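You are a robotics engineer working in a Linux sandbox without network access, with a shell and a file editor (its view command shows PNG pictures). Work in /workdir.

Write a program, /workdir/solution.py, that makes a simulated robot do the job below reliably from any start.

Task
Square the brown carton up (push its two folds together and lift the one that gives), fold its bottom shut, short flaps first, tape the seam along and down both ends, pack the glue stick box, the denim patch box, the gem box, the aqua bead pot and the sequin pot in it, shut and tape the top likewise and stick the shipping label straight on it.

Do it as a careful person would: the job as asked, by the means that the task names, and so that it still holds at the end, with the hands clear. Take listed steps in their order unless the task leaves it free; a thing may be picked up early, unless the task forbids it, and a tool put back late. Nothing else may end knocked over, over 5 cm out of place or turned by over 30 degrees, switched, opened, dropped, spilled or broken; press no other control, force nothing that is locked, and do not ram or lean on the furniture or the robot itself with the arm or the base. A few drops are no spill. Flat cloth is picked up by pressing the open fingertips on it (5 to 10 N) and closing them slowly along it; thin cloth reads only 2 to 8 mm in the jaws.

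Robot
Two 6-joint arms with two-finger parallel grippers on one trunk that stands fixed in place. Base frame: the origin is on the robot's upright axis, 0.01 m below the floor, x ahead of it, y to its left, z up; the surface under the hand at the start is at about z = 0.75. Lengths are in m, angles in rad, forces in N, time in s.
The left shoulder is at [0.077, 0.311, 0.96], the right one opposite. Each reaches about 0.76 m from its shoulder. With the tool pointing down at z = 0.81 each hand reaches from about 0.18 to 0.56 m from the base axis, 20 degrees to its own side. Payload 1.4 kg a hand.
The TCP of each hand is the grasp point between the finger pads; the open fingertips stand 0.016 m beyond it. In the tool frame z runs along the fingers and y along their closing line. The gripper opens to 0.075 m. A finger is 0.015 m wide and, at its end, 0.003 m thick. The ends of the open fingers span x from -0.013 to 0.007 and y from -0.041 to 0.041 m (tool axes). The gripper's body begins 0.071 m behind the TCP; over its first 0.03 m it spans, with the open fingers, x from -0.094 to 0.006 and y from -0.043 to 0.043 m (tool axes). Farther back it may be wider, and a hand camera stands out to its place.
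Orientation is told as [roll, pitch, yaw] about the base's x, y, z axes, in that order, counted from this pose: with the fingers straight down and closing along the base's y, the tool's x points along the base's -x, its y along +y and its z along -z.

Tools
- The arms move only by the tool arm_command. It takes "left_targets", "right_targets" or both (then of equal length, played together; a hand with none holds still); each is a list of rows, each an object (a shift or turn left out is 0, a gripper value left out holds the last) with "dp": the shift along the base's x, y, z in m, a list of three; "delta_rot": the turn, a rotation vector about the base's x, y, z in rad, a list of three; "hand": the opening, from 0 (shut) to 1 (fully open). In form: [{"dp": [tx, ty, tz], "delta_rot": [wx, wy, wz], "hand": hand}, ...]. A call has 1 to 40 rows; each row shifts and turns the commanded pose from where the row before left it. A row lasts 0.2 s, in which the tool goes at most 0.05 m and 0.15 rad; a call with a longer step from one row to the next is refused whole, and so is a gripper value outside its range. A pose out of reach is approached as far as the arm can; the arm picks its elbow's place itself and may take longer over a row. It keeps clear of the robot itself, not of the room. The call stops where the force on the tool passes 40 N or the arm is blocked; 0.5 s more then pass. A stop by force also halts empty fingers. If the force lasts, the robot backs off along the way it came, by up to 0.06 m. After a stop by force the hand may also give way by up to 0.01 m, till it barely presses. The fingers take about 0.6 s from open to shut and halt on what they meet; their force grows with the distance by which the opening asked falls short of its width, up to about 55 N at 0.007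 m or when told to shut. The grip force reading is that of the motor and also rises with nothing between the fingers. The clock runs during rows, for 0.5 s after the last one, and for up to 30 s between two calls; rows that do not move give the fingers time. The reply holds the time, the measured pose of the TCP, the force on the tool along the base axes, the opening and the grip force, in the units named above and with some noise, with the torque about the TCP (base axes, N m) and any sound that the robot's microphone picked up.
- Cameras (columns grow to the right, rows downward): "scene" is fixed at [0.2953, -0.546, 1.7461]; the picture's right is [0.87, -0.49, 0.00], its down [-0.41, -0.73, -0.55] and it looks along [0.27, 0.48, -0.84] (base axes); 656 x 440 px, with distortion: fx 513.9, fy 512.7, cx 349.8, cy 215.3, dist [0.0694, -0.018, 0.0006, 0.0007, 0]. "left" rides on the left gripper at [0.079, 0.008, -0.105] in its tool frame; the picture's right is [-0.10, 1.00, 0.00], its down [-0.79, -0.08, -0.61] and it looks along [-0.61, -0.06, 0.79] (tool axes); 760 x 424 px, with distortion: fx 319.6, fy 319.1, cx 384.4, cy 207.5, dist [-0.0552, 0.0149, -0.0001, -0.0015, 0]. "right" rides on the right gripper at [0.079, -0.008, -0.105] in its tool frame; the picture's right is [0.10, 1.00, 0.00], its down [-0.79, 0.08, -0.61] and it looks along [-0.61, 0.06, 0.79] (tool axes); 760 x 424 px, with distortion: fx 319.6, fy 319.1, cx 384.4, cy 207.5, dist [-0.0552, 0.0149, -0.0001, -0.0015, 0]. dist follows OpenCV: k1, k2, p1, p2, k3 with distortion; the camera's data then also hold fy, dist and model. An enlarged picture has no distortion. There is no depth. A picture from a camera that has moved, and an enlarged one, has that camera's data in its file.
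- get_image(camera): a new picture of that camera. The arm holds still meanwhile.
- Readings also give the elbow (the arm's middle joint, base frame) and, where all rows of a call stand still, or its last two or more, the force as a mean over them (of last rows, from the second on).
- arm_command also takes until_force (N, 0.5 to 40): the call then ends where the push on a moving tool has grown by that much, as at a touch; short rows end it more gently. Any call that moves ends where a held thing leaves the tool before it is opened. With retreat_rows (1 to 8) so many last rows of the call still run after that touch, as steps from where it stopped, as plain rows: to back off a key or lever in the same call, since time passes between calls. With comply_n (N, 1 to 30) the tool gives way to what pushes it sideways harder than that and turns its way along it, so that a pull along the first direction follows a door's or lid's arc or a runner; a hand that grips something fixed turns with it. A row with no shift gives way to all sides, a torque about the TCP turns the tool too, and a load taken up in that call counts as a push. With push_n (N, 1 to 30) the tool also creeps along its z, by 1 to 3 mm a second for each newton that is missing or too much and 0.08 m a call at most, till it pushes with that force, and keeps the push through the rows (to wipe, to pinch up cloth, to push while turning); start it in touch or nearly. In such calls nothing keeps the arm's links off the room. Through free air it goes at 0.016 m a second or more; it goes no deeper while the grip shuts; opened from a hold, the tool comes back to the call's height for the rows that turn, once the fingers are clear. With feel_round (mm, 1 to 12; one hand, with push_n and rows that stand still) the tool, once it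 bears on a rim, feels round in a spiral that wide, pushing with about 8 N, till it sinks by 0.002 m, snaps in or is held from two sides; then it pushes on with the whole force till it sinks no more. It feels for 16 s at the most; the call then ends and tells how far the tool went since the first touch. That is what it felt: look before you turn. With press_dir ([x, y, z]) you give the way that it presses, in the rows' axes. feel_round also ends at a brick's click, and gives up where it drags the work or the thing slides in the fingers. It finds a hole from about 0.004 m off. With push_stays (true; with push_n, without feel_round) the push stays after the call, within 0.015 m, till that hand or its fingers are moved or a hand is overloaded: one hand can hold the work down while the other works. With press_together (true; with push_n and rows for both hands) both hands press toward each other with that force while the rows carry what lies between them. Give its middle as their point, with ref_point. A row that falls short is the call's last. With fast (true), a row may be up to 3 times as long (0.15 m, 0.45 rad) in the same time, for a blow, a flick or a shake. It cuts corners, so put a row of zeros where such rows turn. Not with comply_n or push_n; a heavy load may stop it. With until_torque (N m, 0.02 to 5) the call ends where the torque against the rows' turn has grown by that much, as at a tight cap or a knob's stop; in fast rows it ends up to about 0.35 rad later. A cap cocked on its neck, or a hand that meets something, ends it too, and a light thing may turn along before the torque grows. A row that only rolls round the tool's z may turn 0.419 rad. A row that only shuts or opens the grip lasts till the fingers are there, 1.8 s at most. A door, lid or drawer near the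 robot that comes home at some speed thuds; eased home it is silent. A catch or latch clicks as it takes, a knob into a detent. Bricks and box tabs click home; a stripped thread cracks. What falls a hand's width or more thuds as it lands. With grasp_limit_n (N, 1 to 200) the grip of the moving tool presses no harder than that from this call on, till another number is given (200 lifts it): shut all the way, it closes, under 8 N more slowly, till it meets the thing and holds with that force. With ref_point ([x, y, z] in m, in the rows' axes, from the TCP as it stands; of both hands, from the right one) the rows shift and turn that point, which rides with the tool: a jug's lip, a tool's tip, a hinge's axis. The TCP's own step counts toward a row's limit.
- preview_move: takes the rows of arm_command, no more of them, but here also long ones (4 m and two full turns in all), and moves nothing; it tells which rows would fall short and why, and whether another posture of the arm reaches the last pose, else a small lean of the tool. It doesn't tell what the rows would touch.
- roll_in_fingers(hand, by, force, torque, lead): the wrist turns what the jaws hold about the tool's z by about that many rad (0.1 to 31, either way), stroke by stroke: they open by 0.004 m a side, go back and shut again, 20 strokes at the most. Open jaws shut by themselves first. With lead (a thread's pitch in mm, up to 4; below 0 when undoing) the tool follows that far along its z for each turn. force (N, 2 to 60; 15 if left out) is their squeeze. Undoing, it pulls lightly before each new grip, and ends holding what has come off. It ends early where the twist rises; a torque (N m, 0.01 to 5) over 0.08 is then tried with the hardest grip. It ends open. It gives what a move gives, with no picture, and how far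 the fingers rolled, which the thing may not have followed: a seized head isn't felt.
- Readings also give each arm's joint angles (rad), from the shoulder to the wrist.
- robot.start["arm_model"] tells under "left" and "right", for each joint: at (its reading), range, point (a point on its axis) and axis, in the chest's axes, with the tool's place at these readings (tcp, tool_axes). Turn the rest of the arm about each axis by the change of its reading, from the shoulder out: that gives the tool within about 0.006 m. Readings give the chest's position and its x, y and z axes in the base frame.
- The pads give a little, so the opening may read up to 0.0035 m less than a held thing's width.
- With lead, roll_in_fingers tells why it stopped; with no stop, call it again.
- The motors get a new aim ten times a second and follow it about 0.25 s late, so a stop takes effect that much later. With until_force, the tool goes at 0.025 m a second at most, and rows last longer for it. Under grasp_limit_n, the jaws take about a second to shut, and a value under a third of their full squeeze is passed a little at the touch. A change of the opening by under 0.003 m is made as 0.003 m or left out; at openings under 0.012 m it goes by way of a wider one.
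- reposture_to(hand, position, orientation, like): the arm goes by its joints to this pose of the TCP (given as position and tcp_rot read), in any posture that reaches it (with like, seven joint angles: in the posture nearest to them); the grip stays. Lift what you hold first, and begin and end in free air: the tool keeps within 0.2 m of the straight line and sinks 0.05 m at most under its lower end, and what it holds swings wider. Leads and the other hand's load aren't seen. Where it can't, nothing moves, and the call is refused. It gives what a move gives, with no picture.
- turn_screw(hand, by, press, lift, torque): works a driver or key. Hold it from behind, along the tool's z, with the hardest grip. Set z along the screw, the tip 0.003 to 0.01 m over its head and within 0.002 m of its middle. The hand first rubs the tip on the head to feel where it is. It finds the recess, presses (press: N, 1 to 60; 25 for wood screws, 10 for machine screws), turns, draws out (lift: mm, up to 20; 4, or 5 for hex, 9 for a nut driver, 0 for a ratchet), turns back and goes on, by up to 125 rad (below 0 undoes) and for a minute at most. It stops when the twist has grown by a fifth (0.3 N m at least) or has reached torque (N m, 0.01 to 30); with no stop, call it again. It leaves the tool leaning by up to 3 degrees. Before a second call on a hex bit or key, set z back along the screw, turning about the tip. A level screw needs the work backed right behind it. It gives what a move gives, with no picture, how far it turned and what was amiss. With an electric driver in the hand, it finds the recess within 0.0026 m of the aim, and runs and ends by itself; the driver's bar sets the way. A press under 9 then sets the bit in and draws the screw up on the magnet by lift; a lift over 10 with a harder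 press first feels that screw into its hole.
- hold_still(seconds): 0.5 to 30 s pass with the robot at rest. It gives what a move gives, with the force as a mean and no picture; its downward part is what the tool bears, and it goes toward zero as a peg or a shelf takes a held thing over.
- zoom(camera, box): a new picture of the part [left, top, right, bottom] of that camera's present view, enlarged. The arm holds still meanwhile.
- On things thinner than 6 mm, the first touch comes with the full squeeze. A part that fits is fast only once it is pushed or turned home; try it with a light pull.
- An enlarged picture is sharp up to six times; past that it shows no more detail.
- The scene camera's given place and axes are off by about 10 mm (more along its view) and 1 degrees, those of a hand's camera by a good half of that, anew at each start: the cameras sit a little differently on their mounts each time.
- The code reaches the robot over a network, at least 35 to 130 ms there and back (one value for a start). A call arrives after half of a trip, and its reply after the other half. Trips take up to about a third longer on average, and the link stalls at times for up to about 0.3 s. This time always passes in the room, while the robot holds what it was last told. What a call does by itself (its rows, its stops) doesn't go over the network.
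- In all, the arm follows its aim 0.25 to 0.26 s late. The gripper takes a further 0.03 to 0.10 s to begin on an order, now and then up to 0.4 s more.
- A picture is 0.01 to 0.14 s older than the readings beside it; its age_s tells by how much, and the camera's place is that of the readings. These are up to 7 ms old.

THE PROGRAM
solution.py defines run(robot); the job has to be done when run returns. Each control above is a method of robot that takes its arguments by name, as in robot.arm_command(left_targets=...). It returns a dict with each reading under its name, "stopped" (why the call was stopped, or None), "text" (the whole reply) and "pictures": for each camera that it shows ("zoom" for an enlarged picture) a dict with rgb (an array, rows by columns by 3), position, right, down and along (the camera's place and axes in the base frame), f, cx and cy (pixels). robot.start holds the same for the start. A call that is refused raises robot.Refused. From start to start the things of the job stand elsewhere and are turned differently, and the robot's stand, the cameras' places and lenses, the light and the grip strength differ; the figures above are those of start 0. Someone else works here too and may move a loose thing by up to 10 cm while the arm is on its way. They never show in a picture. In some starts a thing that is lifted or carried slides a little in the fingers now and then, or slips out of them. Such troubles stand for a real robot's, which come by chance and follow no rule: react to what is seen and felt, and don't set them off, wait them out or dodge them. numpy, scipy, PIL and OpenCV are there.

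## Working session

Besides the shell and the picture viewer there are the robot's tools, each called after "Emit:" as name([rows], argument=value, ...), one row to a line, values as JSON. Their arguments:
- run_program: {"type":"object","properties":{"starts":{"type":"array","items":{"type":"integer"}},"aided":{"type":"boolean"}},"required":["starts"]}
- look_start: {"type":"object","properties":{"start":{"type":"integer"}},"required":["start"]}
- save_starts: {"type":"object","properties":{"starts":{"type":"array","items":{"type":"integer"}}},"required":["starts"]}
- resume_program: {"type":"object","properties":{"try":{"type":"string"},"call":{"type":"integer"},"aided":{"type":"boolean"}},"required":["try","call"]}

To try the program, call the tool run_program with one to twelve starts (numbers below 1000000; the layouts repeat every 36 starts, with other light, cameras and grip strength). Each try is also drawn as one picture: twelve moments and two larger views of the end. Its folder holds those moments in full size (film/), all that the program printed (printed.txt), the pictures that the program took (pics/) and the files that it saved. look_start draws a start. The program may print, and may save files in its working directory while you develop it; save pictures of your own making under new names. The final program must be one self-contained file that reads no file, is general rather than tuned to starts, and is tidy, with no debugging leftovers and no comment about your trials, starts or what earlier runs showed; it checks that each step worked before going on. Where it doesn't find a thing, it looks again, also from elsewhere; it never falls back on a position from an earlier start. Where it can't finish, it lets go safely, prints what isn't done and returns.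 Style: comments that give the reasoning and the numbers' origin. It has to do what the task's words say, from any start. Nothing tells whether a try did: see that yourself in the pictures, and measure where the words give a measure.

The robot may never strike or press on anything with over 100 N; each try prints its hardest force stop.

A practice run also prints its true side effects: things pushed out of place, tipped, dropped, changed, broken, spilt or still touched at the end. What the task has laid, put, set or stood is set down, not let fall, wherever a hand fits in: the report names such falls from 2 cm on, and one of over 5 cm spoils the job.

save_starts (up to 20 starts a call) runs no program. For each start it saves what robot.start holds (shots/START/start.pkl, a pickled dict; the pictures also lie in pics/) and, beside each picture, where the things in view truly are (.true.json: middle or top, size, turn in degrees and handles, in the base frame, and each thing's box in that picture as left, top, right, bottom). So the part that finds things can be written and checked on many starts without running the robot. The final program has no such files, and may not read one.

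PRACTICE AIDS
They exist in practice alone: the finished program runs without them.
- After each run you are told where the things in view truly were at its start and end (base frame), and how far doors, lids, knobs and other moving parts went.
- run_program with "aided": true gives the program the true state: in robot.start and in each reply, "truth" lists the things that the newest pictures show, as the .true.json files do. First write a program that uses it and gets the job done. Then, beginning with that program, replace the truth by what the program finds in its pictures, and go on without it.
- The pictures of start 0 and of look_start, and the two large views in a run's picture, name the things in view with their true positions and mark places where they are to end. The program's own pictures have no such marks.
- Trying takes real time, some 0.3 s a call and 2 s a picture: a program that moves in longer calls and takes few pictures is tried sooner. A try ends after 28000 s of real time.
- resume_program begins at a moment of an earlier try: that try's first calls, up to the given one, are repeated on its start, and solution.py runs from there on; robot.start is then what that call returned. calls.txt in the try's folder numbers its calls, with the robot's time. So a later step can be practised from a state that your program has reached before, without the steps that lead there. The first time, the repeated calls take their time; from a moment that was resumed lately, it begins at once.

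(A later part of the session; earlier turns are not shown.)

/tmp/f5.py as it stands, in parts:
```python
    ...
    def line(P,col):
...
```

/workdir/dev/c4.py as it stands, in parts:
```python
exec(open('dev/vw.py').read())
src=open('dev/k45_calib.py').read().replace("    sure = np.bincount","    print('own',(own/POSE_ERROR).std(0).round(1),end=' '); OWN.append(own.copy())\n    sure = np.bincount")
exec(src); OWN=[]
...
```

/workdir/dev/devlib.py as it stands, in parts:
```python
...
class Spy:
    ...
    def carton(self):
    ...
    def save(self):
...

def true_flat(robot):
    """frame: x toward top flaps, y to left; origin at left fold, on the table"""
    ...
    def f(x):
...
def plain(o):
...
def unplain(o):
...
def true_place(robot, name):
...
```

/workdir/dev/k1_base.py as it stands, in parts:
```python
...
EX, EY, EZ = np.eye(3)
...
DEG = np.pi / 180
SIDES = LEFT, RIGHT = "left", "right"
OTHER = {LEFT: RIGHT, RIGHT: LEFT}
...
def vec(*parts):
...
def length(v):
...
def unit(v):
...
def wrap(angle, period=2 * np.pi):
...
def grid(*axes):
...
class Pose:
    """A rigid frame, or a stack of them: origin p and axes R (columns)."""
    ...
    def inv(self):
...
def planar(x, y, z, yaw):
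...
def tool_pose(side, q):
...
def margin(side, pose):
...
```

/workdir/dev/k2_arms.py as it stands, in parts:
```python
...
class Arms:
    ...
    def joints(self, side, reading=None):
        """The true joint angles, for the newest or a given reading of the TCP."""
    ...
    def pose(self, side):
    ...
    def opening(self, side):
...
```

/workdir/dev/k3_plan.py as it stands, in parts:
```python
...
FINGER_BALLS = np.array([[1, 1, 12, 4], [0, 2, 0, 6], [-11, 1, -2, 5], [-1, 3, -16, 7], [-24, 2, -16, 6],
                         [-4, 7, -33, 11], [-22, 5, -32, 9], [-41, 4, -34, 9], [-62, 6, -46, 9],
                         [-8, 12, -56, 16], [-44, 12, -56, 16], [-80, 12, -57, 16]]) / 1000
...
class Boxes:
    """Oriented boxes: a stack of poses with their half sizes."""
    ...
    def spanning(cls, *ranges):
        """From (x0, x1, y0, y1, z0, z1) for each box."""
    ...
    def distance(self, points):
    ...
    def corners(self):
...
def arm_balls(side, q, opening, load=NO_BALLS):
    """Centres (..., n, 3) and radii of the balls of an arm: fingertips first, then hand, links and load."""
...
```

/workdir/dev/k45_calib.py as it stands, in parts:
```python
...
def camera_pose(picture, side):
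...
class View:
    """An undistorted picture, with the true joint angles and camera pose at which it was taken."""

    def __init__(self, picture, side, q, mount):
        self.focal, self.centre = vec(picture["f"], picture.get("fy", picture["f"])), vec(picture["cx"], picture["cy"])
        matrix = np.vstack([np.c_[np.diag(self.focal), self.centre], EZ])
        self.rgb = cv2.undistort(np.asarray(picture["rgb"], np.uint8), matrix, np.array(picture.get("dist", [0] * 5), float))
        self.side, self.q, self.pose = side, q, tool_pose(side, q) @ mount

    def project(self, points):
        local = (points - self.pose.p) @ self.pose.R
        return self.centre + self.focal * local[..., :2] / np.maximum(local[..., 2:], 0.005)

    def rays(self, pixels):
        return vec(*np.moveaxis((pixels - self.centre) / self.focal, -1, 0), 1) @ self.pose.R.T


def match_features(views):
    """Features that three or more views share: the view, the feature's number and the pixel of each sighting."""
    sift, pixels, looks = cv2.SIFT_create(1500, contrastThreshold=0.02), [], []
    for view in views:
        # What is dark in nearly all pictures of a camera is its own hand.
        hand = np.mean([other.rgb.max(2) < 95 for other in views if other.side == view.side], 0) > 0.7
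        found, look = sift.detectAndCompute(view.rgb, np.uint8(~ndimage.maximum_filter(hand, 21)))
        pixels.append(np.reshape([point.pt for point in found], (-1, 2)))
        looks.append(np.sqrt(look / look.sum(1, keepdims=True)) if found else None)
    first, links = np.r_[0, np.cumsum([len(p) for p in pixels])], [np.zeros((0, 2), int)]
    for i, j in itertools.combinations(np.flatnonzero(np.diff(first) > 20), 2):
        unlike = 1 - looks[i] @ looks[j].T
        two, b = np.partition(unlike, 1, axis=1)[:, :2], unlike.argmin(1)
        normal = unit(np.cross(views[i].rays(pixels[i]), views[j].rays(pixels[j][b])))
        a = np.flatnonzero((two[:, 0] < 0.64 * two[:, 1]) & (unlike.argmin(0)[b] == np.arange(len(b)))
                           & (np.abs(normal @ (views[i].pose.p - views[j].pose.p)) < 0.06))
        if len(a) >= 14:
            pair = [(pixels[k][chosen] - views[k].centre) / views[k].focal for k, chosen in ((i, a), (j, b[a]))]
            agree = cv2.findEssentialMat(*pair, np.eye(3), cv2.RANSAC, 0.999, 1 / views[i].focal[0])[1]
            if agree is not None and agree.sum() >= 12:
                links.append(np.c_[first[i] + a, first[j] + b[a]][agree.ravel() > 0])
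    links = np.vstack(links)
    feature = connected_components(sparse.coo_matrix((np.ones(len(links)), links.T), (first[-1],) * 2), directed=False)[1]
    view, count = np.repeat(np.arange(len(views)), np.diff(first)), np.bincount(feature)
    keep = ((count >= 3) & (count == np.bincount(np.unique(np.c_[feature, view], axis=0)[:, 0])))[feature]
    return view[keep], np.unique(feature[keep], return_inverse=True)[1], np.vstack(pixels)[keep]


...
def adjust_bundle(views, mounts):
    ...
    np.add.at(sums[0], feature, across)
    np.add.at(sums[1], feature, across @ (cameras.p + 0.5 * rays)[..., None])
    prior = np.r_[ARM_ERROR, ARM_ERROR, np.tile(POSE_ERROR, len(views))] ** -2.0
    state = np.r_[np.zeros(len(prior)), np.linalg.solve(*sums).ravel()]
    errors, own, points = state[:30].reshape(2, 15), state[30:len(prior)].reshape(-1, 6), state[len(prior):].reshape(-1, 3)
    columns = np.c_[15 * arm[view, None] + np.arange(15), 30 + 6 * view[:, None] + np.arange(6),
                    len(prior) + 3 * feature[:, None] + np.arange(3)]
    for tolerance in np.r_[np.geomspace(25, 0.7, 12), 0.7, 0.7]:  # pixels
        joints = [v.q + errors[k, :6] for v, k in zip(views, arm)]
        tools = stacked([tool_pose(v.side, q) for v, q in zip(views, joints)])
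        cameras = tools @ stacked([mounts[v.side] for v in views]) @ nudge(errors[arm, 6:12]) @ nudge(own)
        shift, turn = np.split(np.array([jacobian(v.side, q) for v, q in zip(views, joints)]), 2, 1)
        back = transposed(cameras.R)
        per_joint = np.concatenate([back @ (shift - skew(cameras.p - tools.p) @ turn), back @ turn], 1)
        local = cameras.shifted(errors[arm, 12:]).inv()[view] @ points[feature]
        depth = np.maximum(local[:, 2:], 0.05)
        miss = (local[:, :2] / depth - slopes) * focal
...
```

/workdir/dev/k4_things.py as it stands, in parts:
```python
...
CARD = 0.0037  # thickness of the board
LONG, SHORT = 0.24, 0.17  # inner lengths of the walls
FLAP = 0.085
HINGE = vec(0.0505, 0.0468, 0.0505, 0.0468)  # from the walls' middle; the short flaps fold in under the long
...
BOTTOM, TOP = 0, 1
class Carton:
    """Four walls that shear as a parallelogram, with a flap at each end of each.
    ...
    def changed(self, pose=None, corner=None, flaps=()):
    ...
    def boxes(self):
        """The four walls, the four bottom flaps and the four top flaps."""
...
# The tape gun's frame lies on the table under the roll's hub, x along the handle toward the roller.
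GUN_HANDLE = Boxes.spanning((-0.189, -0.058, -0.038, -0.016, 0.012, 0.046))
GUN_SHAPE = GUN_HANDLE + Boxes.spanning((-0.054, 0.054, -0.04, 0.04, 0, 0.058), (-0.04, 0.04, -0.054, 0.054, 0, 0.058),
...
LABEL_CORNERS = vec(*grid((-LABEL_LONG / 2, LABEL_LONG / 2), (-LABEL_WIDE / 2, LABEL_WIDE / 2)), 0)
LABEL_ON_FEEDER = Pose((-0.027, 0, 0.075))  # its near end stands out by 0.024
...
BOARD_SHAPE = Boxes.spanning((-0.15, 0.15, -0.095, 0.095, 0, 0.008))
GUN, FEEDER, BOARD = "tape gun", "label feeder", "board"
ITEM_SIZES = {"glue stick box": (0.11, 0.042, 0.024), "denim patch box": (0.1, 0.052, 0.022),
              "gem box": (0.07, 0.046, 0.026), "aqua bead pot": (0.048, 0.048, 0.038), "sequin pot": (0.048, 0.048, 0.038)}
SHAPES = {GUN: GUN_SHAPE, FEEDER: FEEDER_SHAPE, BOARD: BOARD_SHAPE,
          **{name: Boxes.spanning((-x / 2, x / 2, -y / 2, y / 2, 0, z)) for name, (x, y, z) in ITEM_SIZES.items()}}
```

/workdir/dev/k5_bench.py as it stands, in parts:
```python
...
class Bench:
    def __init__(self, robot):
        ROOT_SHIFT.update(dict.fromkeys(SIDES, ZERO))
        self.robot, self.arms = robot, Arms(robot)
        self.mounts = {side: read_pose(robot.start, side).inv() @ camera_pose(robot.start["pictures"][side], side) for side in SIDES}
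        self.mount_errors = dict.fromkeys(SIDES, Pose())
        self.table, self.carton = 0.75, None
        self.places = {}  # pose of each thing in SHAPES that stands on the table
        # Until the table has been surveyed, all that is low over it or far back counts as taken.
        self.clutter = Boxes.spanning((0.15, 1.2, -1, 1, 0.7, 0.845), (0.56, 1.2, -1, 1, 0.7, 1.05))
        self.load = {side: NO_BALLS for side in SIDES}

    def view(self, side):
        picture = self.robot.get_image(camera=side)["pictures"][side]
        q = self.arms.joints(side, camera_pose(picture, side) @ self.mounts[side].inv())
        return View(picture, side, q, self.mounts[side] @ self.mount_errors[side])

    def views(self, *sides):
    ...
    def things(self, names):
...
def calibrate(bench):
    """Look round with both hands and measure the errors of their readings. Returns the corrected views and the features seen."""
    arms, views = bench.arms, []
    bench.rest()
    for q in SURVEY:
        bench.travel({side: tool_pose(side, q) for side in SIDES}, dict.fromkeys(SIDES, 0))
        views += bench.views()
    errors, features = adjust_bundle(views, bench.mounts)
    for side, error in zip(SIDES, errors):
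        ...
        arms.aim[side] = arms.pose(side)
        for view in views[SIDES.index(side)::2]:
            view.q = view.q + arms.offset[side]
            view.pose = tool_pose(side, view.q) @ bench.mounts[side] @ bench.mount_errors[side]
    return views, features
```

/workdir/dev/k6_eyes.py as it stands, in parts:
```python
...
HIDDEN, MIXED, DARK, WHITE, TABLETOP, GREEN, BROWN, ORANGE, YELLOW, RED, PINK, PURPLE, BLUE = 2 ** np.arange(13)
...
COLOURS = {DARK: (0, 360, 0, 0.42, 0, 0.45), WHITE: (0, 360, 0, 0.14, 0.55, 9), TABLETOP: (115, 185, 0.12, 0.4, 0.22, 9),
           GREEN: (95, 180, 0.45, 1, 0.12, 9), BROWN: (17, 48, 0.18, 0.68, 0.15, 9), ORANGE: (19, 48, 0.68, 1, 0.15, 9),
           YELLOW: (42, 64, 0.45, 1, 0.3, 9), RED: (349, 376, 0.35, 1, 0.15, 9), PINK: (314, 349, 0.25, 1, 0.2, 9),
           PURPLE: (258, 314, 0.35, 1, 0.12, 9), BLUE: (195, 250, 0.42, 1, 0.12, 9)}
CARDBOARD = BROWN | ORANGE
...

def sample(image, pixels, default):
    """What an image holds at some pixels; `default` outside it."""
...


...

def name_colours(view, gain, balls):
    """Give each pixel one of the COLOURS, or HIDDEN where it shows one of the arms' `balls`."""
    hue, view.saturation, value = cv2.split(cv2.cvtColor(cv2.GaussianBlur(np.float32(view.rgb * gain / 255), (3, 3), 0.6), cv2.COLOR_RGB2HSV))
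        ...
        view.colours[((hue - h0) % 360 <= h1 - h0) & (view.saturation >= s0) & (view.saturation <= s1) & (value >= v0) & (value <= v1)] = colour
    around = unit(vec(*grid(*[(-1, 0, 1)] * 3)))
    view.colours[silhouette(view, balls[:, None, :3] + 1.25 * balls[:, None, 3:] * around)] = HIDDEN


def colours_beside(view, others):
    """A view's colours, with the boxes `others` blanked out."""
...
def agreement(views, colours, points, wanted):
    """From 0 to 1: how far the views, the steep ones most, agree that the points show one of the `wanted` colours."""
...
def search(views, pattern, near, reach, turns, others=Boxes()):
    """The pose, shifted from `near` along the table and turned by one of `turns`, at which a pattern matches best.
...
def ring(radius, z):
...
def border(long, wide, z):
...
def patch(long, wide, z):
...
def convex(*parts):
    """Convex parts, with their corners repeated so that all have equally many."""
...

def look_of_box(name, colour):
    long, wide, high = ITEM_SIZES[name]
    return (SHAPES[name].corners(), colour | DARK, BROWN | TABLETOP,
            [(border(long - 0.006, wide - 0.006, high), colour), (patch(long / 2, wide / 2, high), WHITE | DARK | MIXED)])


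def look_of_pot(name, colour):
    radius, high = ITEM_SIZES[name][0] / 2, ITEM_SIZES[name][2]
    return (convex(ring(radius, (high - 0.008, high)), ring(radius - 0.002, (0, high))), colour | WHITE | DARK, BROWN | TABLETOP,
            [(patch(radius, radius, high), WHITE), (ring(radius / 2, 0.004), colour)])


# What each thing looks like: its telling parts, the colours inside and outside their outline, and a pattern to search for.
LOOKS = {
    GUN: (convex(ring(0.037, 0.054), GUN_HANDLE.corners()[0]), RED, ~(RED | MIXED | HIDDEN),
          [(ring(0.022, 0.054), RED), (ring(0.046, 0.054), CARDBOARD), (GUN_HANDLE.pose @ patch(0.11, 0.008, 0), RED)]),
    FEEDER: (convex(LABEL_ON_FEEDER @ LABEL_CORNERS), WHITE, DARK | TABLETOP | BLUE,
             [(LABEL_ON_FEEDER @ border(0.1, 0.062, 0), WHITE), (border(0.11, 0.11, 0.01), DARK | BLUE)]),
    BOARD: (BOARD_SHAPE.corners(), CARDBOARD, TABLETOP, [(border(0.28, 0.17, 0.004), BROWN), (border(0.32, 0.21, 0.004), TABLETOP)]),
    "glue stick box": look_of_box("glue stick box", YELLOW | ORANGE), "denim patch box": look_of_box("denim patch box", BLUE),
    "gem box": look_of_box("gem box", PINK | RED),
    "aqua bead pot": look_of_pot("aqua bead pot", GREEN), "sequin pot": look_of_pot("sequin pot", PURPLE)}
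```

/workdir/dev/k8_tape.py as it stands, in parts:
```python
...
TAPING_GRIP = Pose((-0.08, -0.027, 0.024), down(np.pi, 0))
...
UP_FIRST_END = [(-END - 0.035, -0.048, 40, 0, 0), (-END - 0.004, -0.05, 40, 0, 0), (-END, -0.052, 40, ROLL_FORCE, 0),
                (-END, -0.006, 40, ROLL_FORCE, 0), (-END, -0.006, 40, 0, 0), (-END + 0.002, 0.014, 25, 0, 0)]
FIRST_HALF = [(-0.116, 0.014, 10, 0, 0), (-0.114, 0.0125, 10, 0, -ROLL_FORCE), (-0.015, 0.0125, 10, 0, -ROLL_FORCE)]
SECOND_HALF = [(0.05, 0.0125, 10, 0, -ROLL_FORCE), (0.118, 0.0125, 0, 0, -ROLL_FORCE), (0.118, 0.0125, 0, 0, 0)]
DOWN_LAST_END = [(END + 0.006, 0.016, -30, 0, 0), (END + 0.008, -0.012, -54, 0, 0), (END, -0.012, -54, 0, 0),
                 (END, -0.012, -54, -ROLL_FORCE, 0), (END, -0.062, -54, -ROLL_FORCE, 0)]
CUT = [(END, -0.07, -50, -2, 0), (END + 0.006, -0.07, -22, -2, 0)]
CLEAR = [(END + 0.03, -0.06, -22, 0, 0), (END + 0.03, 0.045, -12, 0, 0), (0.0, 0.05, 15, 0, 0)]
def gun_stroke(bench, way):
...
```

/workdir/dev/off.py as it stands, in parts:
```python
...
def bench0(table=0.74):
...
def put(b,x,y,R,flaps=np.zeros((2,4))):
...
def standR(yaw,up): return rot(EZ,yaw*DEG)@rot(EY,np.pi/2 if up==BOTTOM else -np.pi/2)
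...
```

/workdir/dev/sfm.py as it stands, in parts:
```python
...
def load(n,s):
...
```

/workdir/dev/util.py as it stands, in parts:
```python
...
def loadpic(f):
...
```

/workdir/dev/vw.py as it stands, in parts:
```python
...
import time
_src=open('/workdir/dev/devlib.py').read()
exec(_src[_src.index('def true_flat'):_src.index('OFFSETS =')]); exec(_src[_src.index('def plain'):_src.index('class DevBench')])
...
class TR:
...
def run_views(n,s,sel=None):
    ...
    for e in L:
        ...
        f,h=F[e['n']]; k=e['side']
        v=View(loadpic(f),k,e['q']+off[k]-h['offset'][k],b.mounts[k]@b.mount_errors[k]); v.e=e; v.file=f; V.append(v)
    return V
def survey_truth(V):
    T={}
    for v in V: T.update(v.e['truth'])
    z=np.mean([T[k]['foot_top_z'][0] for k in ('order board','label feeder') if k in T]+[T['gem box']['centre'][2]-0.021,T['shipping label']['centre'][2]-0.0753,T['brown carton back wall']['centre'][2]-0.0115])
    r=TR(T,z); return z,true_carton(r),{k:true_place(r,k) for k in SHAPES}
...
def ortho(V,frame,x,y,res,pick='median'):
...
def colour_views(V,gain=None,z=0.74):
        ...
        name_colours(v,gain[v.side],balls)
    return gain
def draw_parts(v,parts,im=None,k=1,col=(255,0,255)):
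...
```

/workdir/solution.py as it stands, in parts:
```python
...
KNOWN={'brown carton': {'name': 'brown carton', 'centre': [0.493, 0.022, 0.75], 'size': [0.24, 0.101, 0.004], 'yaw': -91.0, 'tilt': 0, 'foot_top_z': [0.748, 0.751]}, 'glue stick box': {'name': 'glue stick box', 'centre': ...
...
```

```bash
cd /workdir && python3 - <<'E'
s=open('dev/k6_eyes.py').read()
a=s.index('def look_of_box')
s=s[:a]+'''def look_of_box(name, colour):
    long, wide, high = ITEM_SIZES[name]
    return (convex(border(0.88 * long, 0.58 * wide, high)), WHITE, all_but(WHITE),
            [(border(long - 0.005, wide - 0.008, high), colour), (patch(0.8 * long, 0.4 * wide, high), WHITE)])


def look_of_pot(name, colour):
    radius, high = ITEM_SIZES[name][0] / 2, ITEM_SIZES[name][2]
    return (convex(ring(radius, (high - 0.008, high)), ring(radius - 0.002, (0, high))), colour | WHITE | DARK, CARDBOARD | TABLETOP,
            [(patch(radius, radius, high), WHITE), (ring(radius / 2, 0.004), colour)])


# What each thing looks like: its telling parts, the colours inside and outside their outline, and a pattern to search for.
# From afar the glue stick box's thin yellow rim blurs into the board, so it is sought last.
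LOOKS = {
    GUN: (convex(ring(0.037, 0.052), GUN_HANDLE.corners()[0]), RED, all_but(RED),
          [(ring(0.022, 0.052), RED), (ring(0.046, 0.052), CARDBOARD), (GUN_HANDLE.pose @ patch(0.11, 0.008, 0), RED)]),
    FEEDER: (convex(LABEL_ON_FEEDER @ LABEL_CORNERS), WHITE, DARK | TABLETOP | BLUE,
             [(LABEL_ON_FEEDER @ border(0.1, 0.062, 0), WHITE), (border(0.11, 0.11, 0.01), DARK | BLUE)]),
    BOARD: (BOARD_SHAPE.corners(), CARDBOARD, TABLETOP, [(border(0.28, 0.17, 0.004), BROWN), (border(0.32, 0.21, 0.004), TABLETOP)]),
    "aqua bead pot": look_of_pot("aqua bead pot", GREEN), "sequin pot": look_of_pot("sequin pot", PURPLE),
    "gem box": look_of_box("gem box", PINK | RED), "denim patch box": look_of_box("denim patch box", BLUE),
    "glue stick box": look_of_box("glue stick box", YELLOW | CARDBOARD)}
GOOD_FIT = 0.45


def locate(bench, name, views, near, reach):
    """Note the place of a thing within `reach` of the point `near`, if the views show it there."""
    parts, inside, outside, pattern = LOOKS[name]
    others = bench.carton.boxes() + bench.things(set(bench.places) - {name, BOARD})
    place = search(views, pattern, Pose(near), reach, np.arange(-180, 180, 10) * DEG, others)
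    place, quality = fit_place(views, parts, place, inside, outside, others)
    if quality > GOOD_FIT:
        bench.places[name] = place
    return quality > GOOD_FIT


def locate_flat_carton(bench, views, height):
    """The same for the flat carton, which also tells the table's height if that is known only within `height`."""
    flat, long, wide = Carton(Pose((0, SHORT / 2, CARD))), 2 * (HINGE[0] + FLAP), LONG + SHORT
    pattern = [(patch(long - 0.03, wide - 0.03, 0.008), BROWN), (border(long + 0.03, wide + 0.03, 0), TABLETOP)]
    others = bench.things(bench.places)
    place = search(views, pattern, Pose((0.5, 0, bench.table)), 0.5, np.arange(-90, 90, 5) * DEG, others)
    place, quality = fit_place(views, flat.boxes().corners(), place, CARDBOARD, TABLETOP, others, height)
    if quality > GOOD_FIT:
        bench.table, bench.carton = place.p[2], flat.changed(place @ flat.pose)
    return quality > GOOD_FIT


def map_table(bench, views, features):
    """The table's front edge, and boxes round all else that is on it."""
    known = bench.carton.boxes() + bench.things(bench.places)
    colours = [colours_beside(view, known) for view in views]
    cells = vec(np.arange(0.1, 0.9, 0.01)[:, None], np.arange(-0.8, 0.8, 0.01), bench.table)
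    bare, covered = [agreement(views, colours, cells, wanted) for wanted in (TABLETOP, all_but(TABLETOP))]
    # The edge is the line behind which most of the bare table lies, and least else.
    edges = planar(*grid(np.arange(0.1, 0.4, 0.005), [0], [bench.table], np.arange(-15, 16) * DEG))
    bench.edge = max(edges, key=lambda edge: (bare - covered)[:35][(edge.inv() @ cells[:35])[..., 0] > 0].sum())
    taken = ndimage.binary_opening((bare < 0.1) & (covered > 0.3) & ((bench.edge.inv() @ cells)[..., 0] > 0.02), np.ones((3, 3)))
    # Cloth lies up to 0.09 high. What is taller shows by its features.
    tall = features[(features[:, 2] > bench.table + 0.06) & (length(features - (0.6, 0, bench.table)) < 0.8) & (features[:, 0] > 0.4)]
    points = np.vstack([cells[taken] + 0.05 * EZ, tall[(length(tall[:, None] - tall) < 0.05).sum(1) > 4]])
    points = points[(known.distance(points * (1, 1, 0) + bench.table * EZ) > 0.02) & (points[:, 0] < 0.9)]
    block = np.unique(np.floor((points[:, 1:] - (0, bench.table)) / 0.1), axis=0, return_inverse=True)[1].ravel()
    bench.clutter = Boxes.spanning(*[np.c_[part.min(0) - (0.005, 0.01, 0.05), part.max(0) + (0.02, 0.01, 0.04)].ravel()
                                     for part in (points[block == k] for k in np.unique(block)) if length(part[:, :2]).min() < 0.87])
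'''
s=s.replace('''def sample(''','''def all_but(colours):
    return ~(colours | MIXED | HIDDEN)


def sample(''')
s=s.replace('''def name_colours(view, gain, balls):
    """Give each pixel one of the COLOURS, or HIDDEN where it shows one of the arms' `balls`."""''','''def name_colours(view, gain):
    """Give each pixel one of the COLOURS, or HIDDEN where it shows one of the arms."""''')
s=s.replace('''    around = unit(vec(*grid(*[(-1, 0, 1)] * 3)))
''','''    own, other = [np.column_stack(arm_balls(side, view.joints[side], view.openings[side])) for side in (view.side, OTHER[view.side])]
    balls, around = np.vstack([own[:2 * len(FINGER_BALLS) + 4], other]), unit(vec(*grid(*[(-1, 0, 1)] * 3)))
''')
open('dev/k6_eyes.py','w').write(s)

s=open('dev/k4_things.py').read()
s=s.replace("(-0.189, -0.058, -0.038, -0.016, 0.012, 0.046)","(-0.188, -0.06, -0.038, -0.016, 0.015, 0.044)")
open('dev/k4_things.py','w').write(s)

s=open('dev/k45_calib.py').read()
s=s.replace('''    """An undistorted picture, with the true joint angles and camera pose at which it was taken."""

    def __init__(self, picture, side, q, mount):''','''    """An undistorted picture, with the camera's true pose and both arms' joint angles and openings at the time."""

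    def __init__(self, picture, side, joints, openings, mount):''')
s=s.replace("self.side, self.q, self.pose = side, q, tool_pose(side, q) @ mount","self.side, self.joints, self.openings, self.pose = side, joints, openings, tool_pose(side, joints[side]) @ mount")
s=s.replace("joints = [v.q + errors","joints = [v.joints[v.side] + errors")
open('dev/k45_calib.py','w').write(s)

s=open('dev/k5_bench.py').read()
s=s.replace('''        q = self.arms.joints(side, camera_pose(picture, side) @ self.mounts[side].inv())
        return View(picture, side, q, self.mounts[side] @ self.mount_errors[side])
''','''        reading = {side: camera_pose(picture, side) @ self.mounts[side].inv()}
        view = View(picture, side, {k: self.arms.joints(k, reading.get(k)) for k in SIDES}, {k: self.arms.opening(k) for k in SIDES},
                    self.mounts[side] @ self.mount_errors[side])
        if side in self.gains:
            name_colours(view, self.gains[side])
        return view
''')
s=s.replace("self.mount_errors = dict.fromkeys(SIDES, Pose())","self.mount_errors, self.gains = dict.fromkeys(SIDES, Pose()), {}")
s=s.replace('''        for view in views[SIDES.index(side)::2]:
            view.q = view.q + arms.offset[side]
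            view.pose = tool_pose(side, view.q) @ bench.mounts[side] @ bench.mount_errors[side]
''','''    for view in views:
        view.joints = {side: q + arms.offset[side] for side, q in view.joints.items()}
        view.pose = tool_pose(view.side, view.joints[view.side]) @ bench.mounts[view.side] @ bench.mount_errors[view.side]
''')
open('dev/k5_bench.py','w').write(s)

s=open('dev/vw.py').read()
s=s.replace("v=View(loadpic(f),k,e['q']+off[k]-h['offset'][k],b.mounts","v=View(loadpic(f),k,{m:q+off[m]-h['offset'][m] for m,q in((k,e['q']),(OTHER[k],e['other']))},e['opening'],b.mounts")
a=s.index("    for v in V:\n        e=v.e; balls"); b=s.index("    return gain")
s=s[:a]+"    for v in V: name_colours(v,gain[v.side])\n"+s[b:]
open('dev/vw.py','w').write(s)
s=open('dev/devlib.py').read()
s=s.replace("q=v.q,","q=v.joints[side],")
open('dev/devlib.py','w').write(s)
E
cat > /tmp/a.py <<'E'
exec(open('/workdir/dev/vw.py').read())
_fp=fit_place
def fit_place(*a,**k):
    r=_fp(*a,**k); fit_place.q=r[1]; return r
ims=[]
for s in range(12):
    V=run_views(59,s); z,c,P=survey_truth(V); t=time.time(); colour_views(V); b=run_views.bench; b.places={}; b.table=0.74
    locate_flat_carton(b,V,0.02); K=b.carton; d=K.pose.p-c.pose.p
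    out=f'{s} {np.round(1000*d).astype(int)} {(K.pose.yaw-c.pose.yaw)/DEG:.1f} q{fit_place.q:.2f}'
    for name in LOOKS:
        ok=locate(b,name,V,*((b.places[BOARD].p+0.008*EZ,0.25) if name in ITEM_SIZES else (vec(0.5,0,b.table),0.7)))
        p=b.places.get(name,Pose())
        out+=f'|{name[:4]} {np.round(1000*(p.p-P[name].p-d)[:2]).astype(int)} {wrap(p.yaw-P[name].yaw,2*np.pi if name in(GUN,FEEDER) else np.pi)/DEG*("pot" not in name):.0f} {fit_place.q:.2f}'
    map_table(b,V,b.features)
    print(out,round(time.time()-t),len(b.clutter.half),b.edge.p[0].round(3),round(b.edge.yaw/DEG),flush=True)
    im=ortho(V,Pose((0,0,b.table)),(0.1,0.95),(-0.8,0.8),0.004); px=lambda p:tuple(np.int32([(0.8-p[1])/.004,(0.95-p[0])/.004]))
    for c in b.clutter.corners(): cv2.rectangle(im,px(c[0]),px(c[-1]),(255,0,0) if c[-1,2]>b.table+.15 else (255,255,0))
    cv2.line(im,px(b.edge@EY),px(b.edge@-EY),(255,0,255)); ims.append(im)
    pickle.dump(plain({k:v for k,v in vars(b).items() if k!='arms'}),open(f'/workdir/dev/cal/bench{s}.pkl','wb'))
save(np.vstack([np.hstack(ims[i:i+3]) for i in range(0,12,3)]))
E
python3 /tmp/a.py
```

```text
0 [ -5   3 -10] -0.6 q0.84|tape [ 3 -2] 0 0.90|labe [-4 -1] 0 0.66|boar [2 0] -0 0.69|aqua [ 0 -2] 0 0.80|sequ [ 0 -1] -0 0.67|gem  [ 0 -1] -1 0.84|deni [2 0] -0 0.91|glue [3 1] -0 0.88 6 8 0.315 -6
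1 [ 6 -3 -6] -0.4 q0.78|tape [ 1 -1] -1 0.93|labe [-4 -1] -1 0.80|boar [0 2] -0 0.77|aqua [0 4] 0 0.78|sequ [0 3] 0 0.75|gem  [0 3] -0 0.82|deni [0 2] -0 0.89|glue [-1  4] -0 0.74 6 17 0.195 -5
2 [-4 -4 -4] -0.2 q0.92|tape [ 1 -3] -1 0.92|labe [-3 -3] -0 0.82|boar [1 0] -0 0.73|aqua [ 1 -2] 0 0.70|sequ [1 0] 0 0.77|gem  [0 0] -1 0.88|deni [1 0] -0 0.83|glue [2 1] -0 0.87 6 14 0.24 3
3 [-4 -2 -5] -0.3 q0.93|tape [ 0 -1] -0 0.93|labe [-5  2] -1 0.62|boar [ 2 -2] -1 0.59|aqua [3 1] -0 0.82|sequ [ 2 -1] -0 0.85|gem  [ 2 -2] 0 0.84|deni [-1 -3] 0 0.75|glue [-4  1] 2 0.69 6 15 0.225 -5
4 [-3  4 -8] -0.3 q0.86|tape [2 1] 0 0.91|labe [-6  1] 0 0.58|boar [3 0] 0 0.65|aqua [2 0] 0 0.78|sequ [2 0] 0 0.77|gem  [ 3 -1] -0 0.83|deni [ 1 -3] -0 0.66|glue [-1 -1] -0 0.74 6 7 0.365 -2
5 [ 0 -1 -3] -0.4 q0.90|tape [ 0 -1] -0 0.94|labe [-4 -1] -1 0.77|boar [2 2] -0 0.78|aqua [2 3] 0 0.82|sequ [2 2] 0 0.82|gem  [2 2] 0 0.83|deni [1 2] -0 0.87|glue [0 2] 2 0.66 6 6 0.315 5
6 [ 3  1 -7] -0.0 q0.93|tape [4 0] 1 0.92|labe [-3  0] -0 0.75|boar [0 0] 1 0.72|aqua [-1 -1] 0 0.78|sequ [ 1 -1] -0 0.78|gem  [ 0 -1] 1 0.82|deni [-1  0] 0 0.83|glue [-2  0] 1 0.84 6 9 0.295 1
7 [-14   0  -5] -0.1 q0.83|tape [ 4 -2] -0 0.92|labe [-1 -1] 0 0.77|boar [ 1 -1] -0 0.71|aqua [1 0] 0 0.76|sequ [2 0] -0 0.86|gem  [1 1] 0 0.84|deni [-1 -2] 1 0.79|glue [-3  0] 1 0.67 6 14 0.225 -5
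8 [ 5  3 -3] 0.1 q0.87|tape [ 2 -1] -0 0.86|labe [-4 -1] -0 0.71|boar [-1 -1] -0 0.74|aqua [-1 -1] 0 0.76|sequ [ 0 -1] 0 0.63|gem  [-1 -1] -0 0.90|deni [ 0 -1] 1 0.86|glue [ 0 -1] -0 0.82 6 21 0.195 -2
9 [-3 -3 -7] -0.3 q0.89|tape [1 0] -1 0.94|labe [-4 -1] 0 0.75|boar [ 2 -3] -1 0.56|aqua [-5 -5] 0 0.59|sequ [-4 -5] 0 0.57|gem  [-5 -2] 1 0.72|deni [-1 -1] -1 0.86|glue [1 1] 0 0.81 6 21 0.185 -6
10 [-7 -2 -3] -0.1 q0.92|tape [ 2 -1] -0 0.94|labe [-2 -1] -0 0.74|boar [0 0] -0 0.75|aqua [2 2] 0 0.77|sequ [1 1] -0 0.82|gem  [1 1] 0 0.87|deni [0 1] -1 0.92|glue [0 1] 1 0.86 6 19 0.17 -3
11 [-2 -1 -5] -0.3 q0.87|tape [0 0] -1 0.93|labe [-3  0] -1 0.72|boar [1 1] 0 0.70|aqua [2 0] -0 0.68|sequ [ 3 -1] 0 0.74|gem  [1 1] 0 0.83|deni [2 1] 0 0.81|glue [ 3 -1] 0 0.80 6 20 0.175 5
```

View /workdir/dev/m.png

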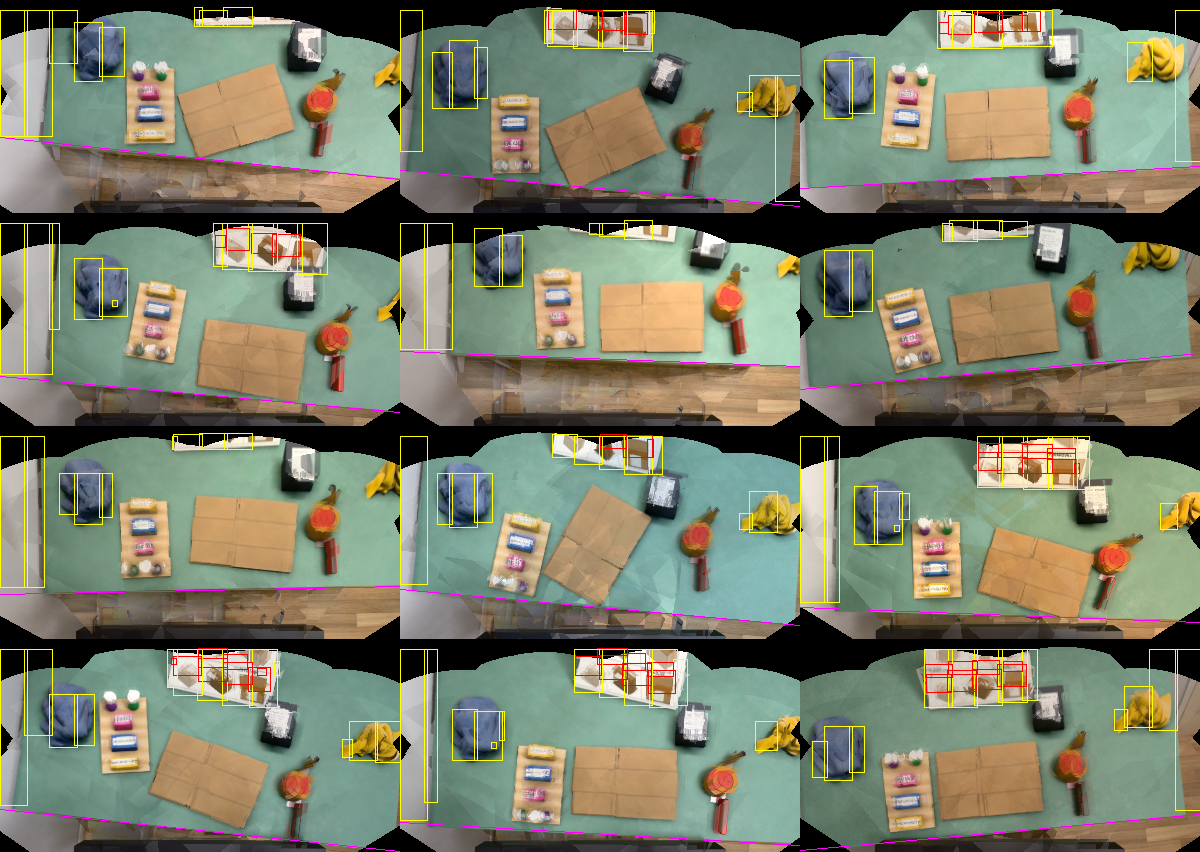

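```bash
cd /workdir && cat >> dev/off.py <<'E'
def layout(s):
    """bench with the survey's result (0..11) or built from the truth"""
    b=bench0(); f=f'/workdir/dev/cal/bench{s}.pkl'
    if os.path.exists(f): vars(b).update(unplain(pickle.load(open(f,'rb')))); return b
    global KNOWN; KNOWN=K=known(s); z=K['shipping label']['centre'][2]-0.075; r=TR(K,z); b.table=z
    b.places={n:true_place(r,n) for n in SHAPES if n in K or n in(FEEDER,BOARD) or (n==GUN and 'red tape gun' in K)}
    b.carton=Carton(true_flat(r)@Pose((0,-0.12,CARD))); b.edge=planar(b.carton.boxes().corners()[...,0].min()-0.02,0,z,0)
    return b
E
cat > /tmp/b.py <<'E'
exec(open('/workdir/dev/vw.py').read())
b=bench0(); b.held=TAPING_GRIP.inv()
way=UP_FIRST_END+FIRST_HALF+SECOND_HALF+DOWN_LAST_END+CUT+CLEAR
ys=np.arange(-0.12,0.11,0.02)
for yaw in (20,30,40,50,60):
    print('yaw',yaw,ys)
    for x in (0.36,0.39,0.42,0.45,0.48):
        o=''
        for y in ys:
            put(b,x,y,standR(yaw,BOTTOM),[[np.pi/2]*4,[0]*4]); m=margin(RIGHT,gun_stroke(b,way))
            put(b,x,y,standR(yaw,TOP),[[np.pi/2]*4]*2); m2=margin(RIGHT,gun_stroke(b,way))
            k=np.r_[m,m2].argmin(); o+=f' {max(-.99,np.r_[m,m2].min()):5.2f}{"bt"[k//len(m)]}{k%len(m):<2d}'
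        print(x,o)
for s in range(36):
    b=layout(s); f=lambda p:f'({p.p[0]:.2f},{p.p[1]:.2f},{p.yaw/DEG:.0f})'
    print(s,'F',f(b.places[FEEDER]),'B',f(b.places[BOARD]),'G',f(b.places[GUN]) if GUN in b.places else None,'C',f(b.carton.pose),'e',b.edge.p[0].round(2))
E
python3 /tmp/b.py
```

```text
yaw 20 [-0.12 -0.1  -0.08 -0.06 -0.04 -0.02  0.    0.02  0.04  0.06  0.08  0.1 ]
0.36   0.04t2   0.01t2  -0.02t2  -0.04t2  -0.06t2  -0.07t2  -0.09t2  -0.09t2  -0.10t2  -0.27b13 -0.73b13 -0.99b13
0.39   0.10t2   0.08t2   0.06t2   0.04t2   0.02t2   0.01t2  -0.00t2  -0.01t2  -0.01t2  -0.33b13 -0.79b13 -0.99b13
0.42   0.17t2   0.15t2   0.13t2   0.11t2   0.10t2   0.08t2   0.08t2   0.07t2   0.07t2  -0.43b13 -0.89b13 -0.99b13
0.45   0.24t2   0.22t2   0.20t2   0.19t2   0.17t2   0.16t2   0.15t2   0.15t2   0.04b13 -0.56b13 -0.99b13 -0.99b13
0.48   0.32t2   0.29t2   0.28t2   0.26t2   0.25t2   0.24t2   0.23t2   0.23t2  -0.28b13 -0.73b13 -0.99b13 -0.99b13
yaw 30 [-0.12 -0.1  -0.08 -0.06 -0.04 -0.02  0.    0.02  0.04  0.06  0.08  0.1 ]
0.36   0.16t17  0.15t2   0.13t2   0.12t2   0.10t2   0.09t2   0.08t2   0.07t2   0.07t2   0.07t2   0.07t2   0.08t2 
0.39   0.16t17  0.22t17  0.21t2   0.19t2   0.18t2   0.16t2   0.16t2   0.15t2   0.15t2   0.15t2   0.15t2   0.10b13
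0.42   0.18t17  0.23t17  0.28t2   0.26t2   0.25t2   0.24t2   0.23t2   0.23t2   0.23t2   0.23t2   0.23t2   0.03b13
0.45   0.20t17  0.25t17  0.30t17  0.34t2   0.33t2   0.32t2   0.31t2   0.31t2   0.30t2   0.31t2   0.31t2  -0.21b13
0.48   0.22t17  0.27t17  0.32t17  0.38t17  0.41t2   0.40t2   0.39t2   0.39t2   0.39t2   0.39t2   0.26b13 -0.33b13
yaw 40 [-0.12 -0.1  -0.08 -0.06 -0.04 -0.02  0.    0.02  0.04  0.06  0.08  0.1 ]
0.36   0.02t17  0.07t17  0.12t17  0.18t17  0.23t17  0.24t2   0.23t2   0.23t2   0.23t2   0.23t2   0.23t2   0.24t2 
0.39   0.02t17  0.07t17  0.12t17  0.18t17  0.23t17  0.29t17  0.31t2   0.31t2   0.30t2   0.31t2   0.31t2   0.32t2 
0.42   0.03t17  0.08t17  0.13t17  0.19t17  0.24t17  0.29t17  0.35t17  0.39t2   0.39t2   0.39t2   0.39t2   0.40t2 
0.45   0.04t17  0.10t17  0.15t17  0.20t17  0.25t17  0.30t17  0.36t17  0.42t17  0.47t2   0.47t2   0.48t2   0.49t2 
0.48   0.07t17  0.12t17  0.17t17  0.22t17  0.27t17  0.32t17  0.38t17  0.43t17  0.49t17  0.55t17  0.57t2   0.58t2 
yaw 50 [-0.12 -0.1  -0.08 -0.06 -0.04 -0.02  0.    0.02  0.04  0.06  0.08  0.1 ]
0.36  -0.14t17 -0.08t17 -0.02t17  0.03t17  0.08t17  0.14t17  0.19t17  0.24t17  0.30t17  0.35t17  0.39t2   0.40t2 
0.39  -0.15t17 -0.09t17 -0.03t17  0.03t17  0.08t17  0.13t17  0.19t17  0.24t17  0.29t17  0.35t17  0.41t17  0.47t17
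0.42  -0.14t16 -0.08t17 -0.02t17  0.03t17  0.08t17  0.14t17  0.19t17  0.24t17  0.30t17  0.35t17  0.41t17  0.47t17
0.45  -0.13t16 -0.07t16 -0.01t16  0.04t17  0.10t17  0.15t17  0.20t17  0.25t17  0.31t17  0.36t17  0.42t17  0.48t17
0.48  -0.10t16 -0.05t16  0.01t16  0.06t16  0.11t17  0.17t17  0.22t17  0.27t17  0.32t17  0.38t17  0.42b0   0.40b0 
yaw 60 [-0.12 -0.1  -0.08 -0.06 -0.04 -0.02  0.    0.02  0.04  0.06  0.08  0.1 ]
0.36  -0.36t17 -0.27t17 -0.20t17 -0.13t17 -0.07t17 -0.02t17  0.04t17  0.09t17  0.14t17  0.20t17  0.25t17  0.30t17
0.39  -0.37t16 -0.28t16 -0.21t16 -0.14t16 -0.08t17 -0.02t17  0.03t17  0.09t17  0.14t17  0.19t17  0.25t17  0.30t17
0.42  -0.37t16 -0.28t16 -0.21t16 -0.14t16 -0.08t16 -0.02t16  0.03t16  0.09t17  0.14t17  0.20t17  0.25t17  0.30t17
0.45  -0.55b0  -0.46b0  -0.38b0  -0.32b0  -0.27b0  -0.24b0  -0.23b0  -0.23b0  -0.24b0  -0.27b0  -0.32b0  -0.38b0 
0.48  -0.99b0  -0.99b0  -0.99b0  -0.99b0  -0.99b0  -0.95b0  -0.94b0  -0.94b0  -0.95b0  -0.98b0  -0.99b0  -0.99b0 
0 F (0.71,-0.41,0) B (0.52,0.20,-179) G (0.51,-0.47,-10) C (0.47,-0.06,17) e 0.32
1 F (0.60,-0.26,-22) B (0.41,0.34,-179) G (0.38,-0.35,-9) C (0.36,0.05,23) e 0.2
2 F (0.69,-0.24,3) B (0.51,0.36,175) G (0.48,-0.31,2) C (0.44,0.09,3) e 0.24
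3 F (0.61,-0.39,-1) B (0.51,0.17,169) G (0.43,-0.52,-3) C (0.37,-0.12,-9) e 0.23
4 F (0.78,-0.43,-9) B (0.56,0.16,-177) G (0.57,-0.50,6) C (0.53,-0.12,-0) e 0.37
5 F (0.76,-0.21,-9) B (0.47,0.36,-165) G (0.55,-0.32,8) C (0.49,0.07,7) e 0.32
6 F (0.74,-0.39,-1) B (0.49,0.22,-177) G (0.54,-0.48,3) C (0.52,-0.09,-6) e 0.3
7 F (0.64,-0.25,-12) B (0.43,0.32,167) G (0.48,-0.38,-3) C (0.39,0.06,59) e 0.23
8 F (0.61,-0.37,3) B (0.41,0.25,-178) G (0.40,-0.43,-21) C (0.38,-0.06,-17) e 0.2
9 F (0.58,-0.31,-13) B (0.56,0.30,-177) G (0.35,-0.37,-8) C (0.42,0.04,-21) e 0.19
10 F (0.57,-0.37,-4) B (0.36,0.24,175) G (0.37,-0.47,-6) C (0.38,-0.01,-3) e 0.17
11 F (0.63,-0.20,5) B (0.34,0.36,-174) G (0.43,-0.28,5) C (0.37,0.12,6) e 0.18
12 F (0.66,-0.33,7) B (0.44,0.25,10) G None C (0.42,-0.03,7) e 0.26
13 F (0.62,-0.33,-4) B (0.43,0.29,-4) G None C (0.42,0.03,-4) e 0.24
14 F (0.67,-0.32,-3) B (0.55,0.26,-176) G None C (0.42,0.01,-14) e 0.2
15 F (0.63,-0.21,3) B (0.35,0.34,2) G None C (0.38,0.10,4) e 0.21
16 F (0.64,-0.26,6) B (0.41,0.29,179) G (0.44,-0.37,16) C (0.39,0.02,2) e 0.23
17 F (0.70,-0.24,6) B (0.43,0.37,-8) G None C (0.48,0.10,10) e 0.3
18 F (0.75,-0.36,0) B (0.50,0.25,-11) G None C (0.46,-0.03,-7) e 0.28
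19 F (0.74,-0.26,-6) B (0.52,0.33,2) G None C (0.49,0.07,22) e 0.3
20 F (0.67,-0.21,10) B (0.35,0.35,3) G None C (0.37,0.07,20) e 0.19
21 F (0.66,-0.41,3) B (0.47,0.16,2) G None C (0.43,-0.10,-8) e 0.23
22 F (0.70,-0.25,2) B (0.46,0.35,0) G None C (0.45,0.07,2) e 0.29
23 F (0.78,-0.11,5) B (0.59,0.45,-4) G None C (0.51,0.17,0) e 0.35
24 F (0.72,-0.37,0) B (0.51,0.26,173) G None C (0.49,0.01,-16) e 0.26
25 F (0.77,-0.14,-2) B (0.46,0.41,9) G None C (0.51,0.15,6) e 0.34
26 F (0.66,-0.26,-6) B (0.47,0.30,15) G (0.44,-0.38,-4) C (0.42,0.03,-9) e 0.22
27 F (0.61,-0.40,-1) B (0.40,0.20,-178) G None C (0.39,-0.04,-1) e 0.23
28 F (0.70,-0.27,3) B (0.50,0.31,10) G None C (0.49,0.02,-1) e 0.33
29 F (0.74,-0.30,-4) B (0.59,0.30,5) G None C (0.51,0.03,4) e 0.34
30 F (0.58,-0.38,-12) B (0.38,0.22,-1) G (0.37,-0.44,-5) C (0.35,-0.07,31) e 0.15
31 F (0.75,-0.16,2) B (0.44,0.40,-91) G None C (0.51,0.10,-14) e 0.29
32 F (0.78,-0.21,-9) B (0.53,0.36,11) G None C (0.51,0.10,19) e 0.32
33 F (0.68,-0.31,15) B (0.57,0.28,2) G (0.47,-0.43,11) C (0.39,0.00,11) e 0.22
34 F (0.76,-0.20,16) B (0.49,0.36,3) G None C (0.53,0.10,-21) e 0.28
35 F (0.59,-0.37,-9) B (0.37,0.22,-1) G (0.38,-0.42,-4) C (0.39,-0.04,-19) e 0.15
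```

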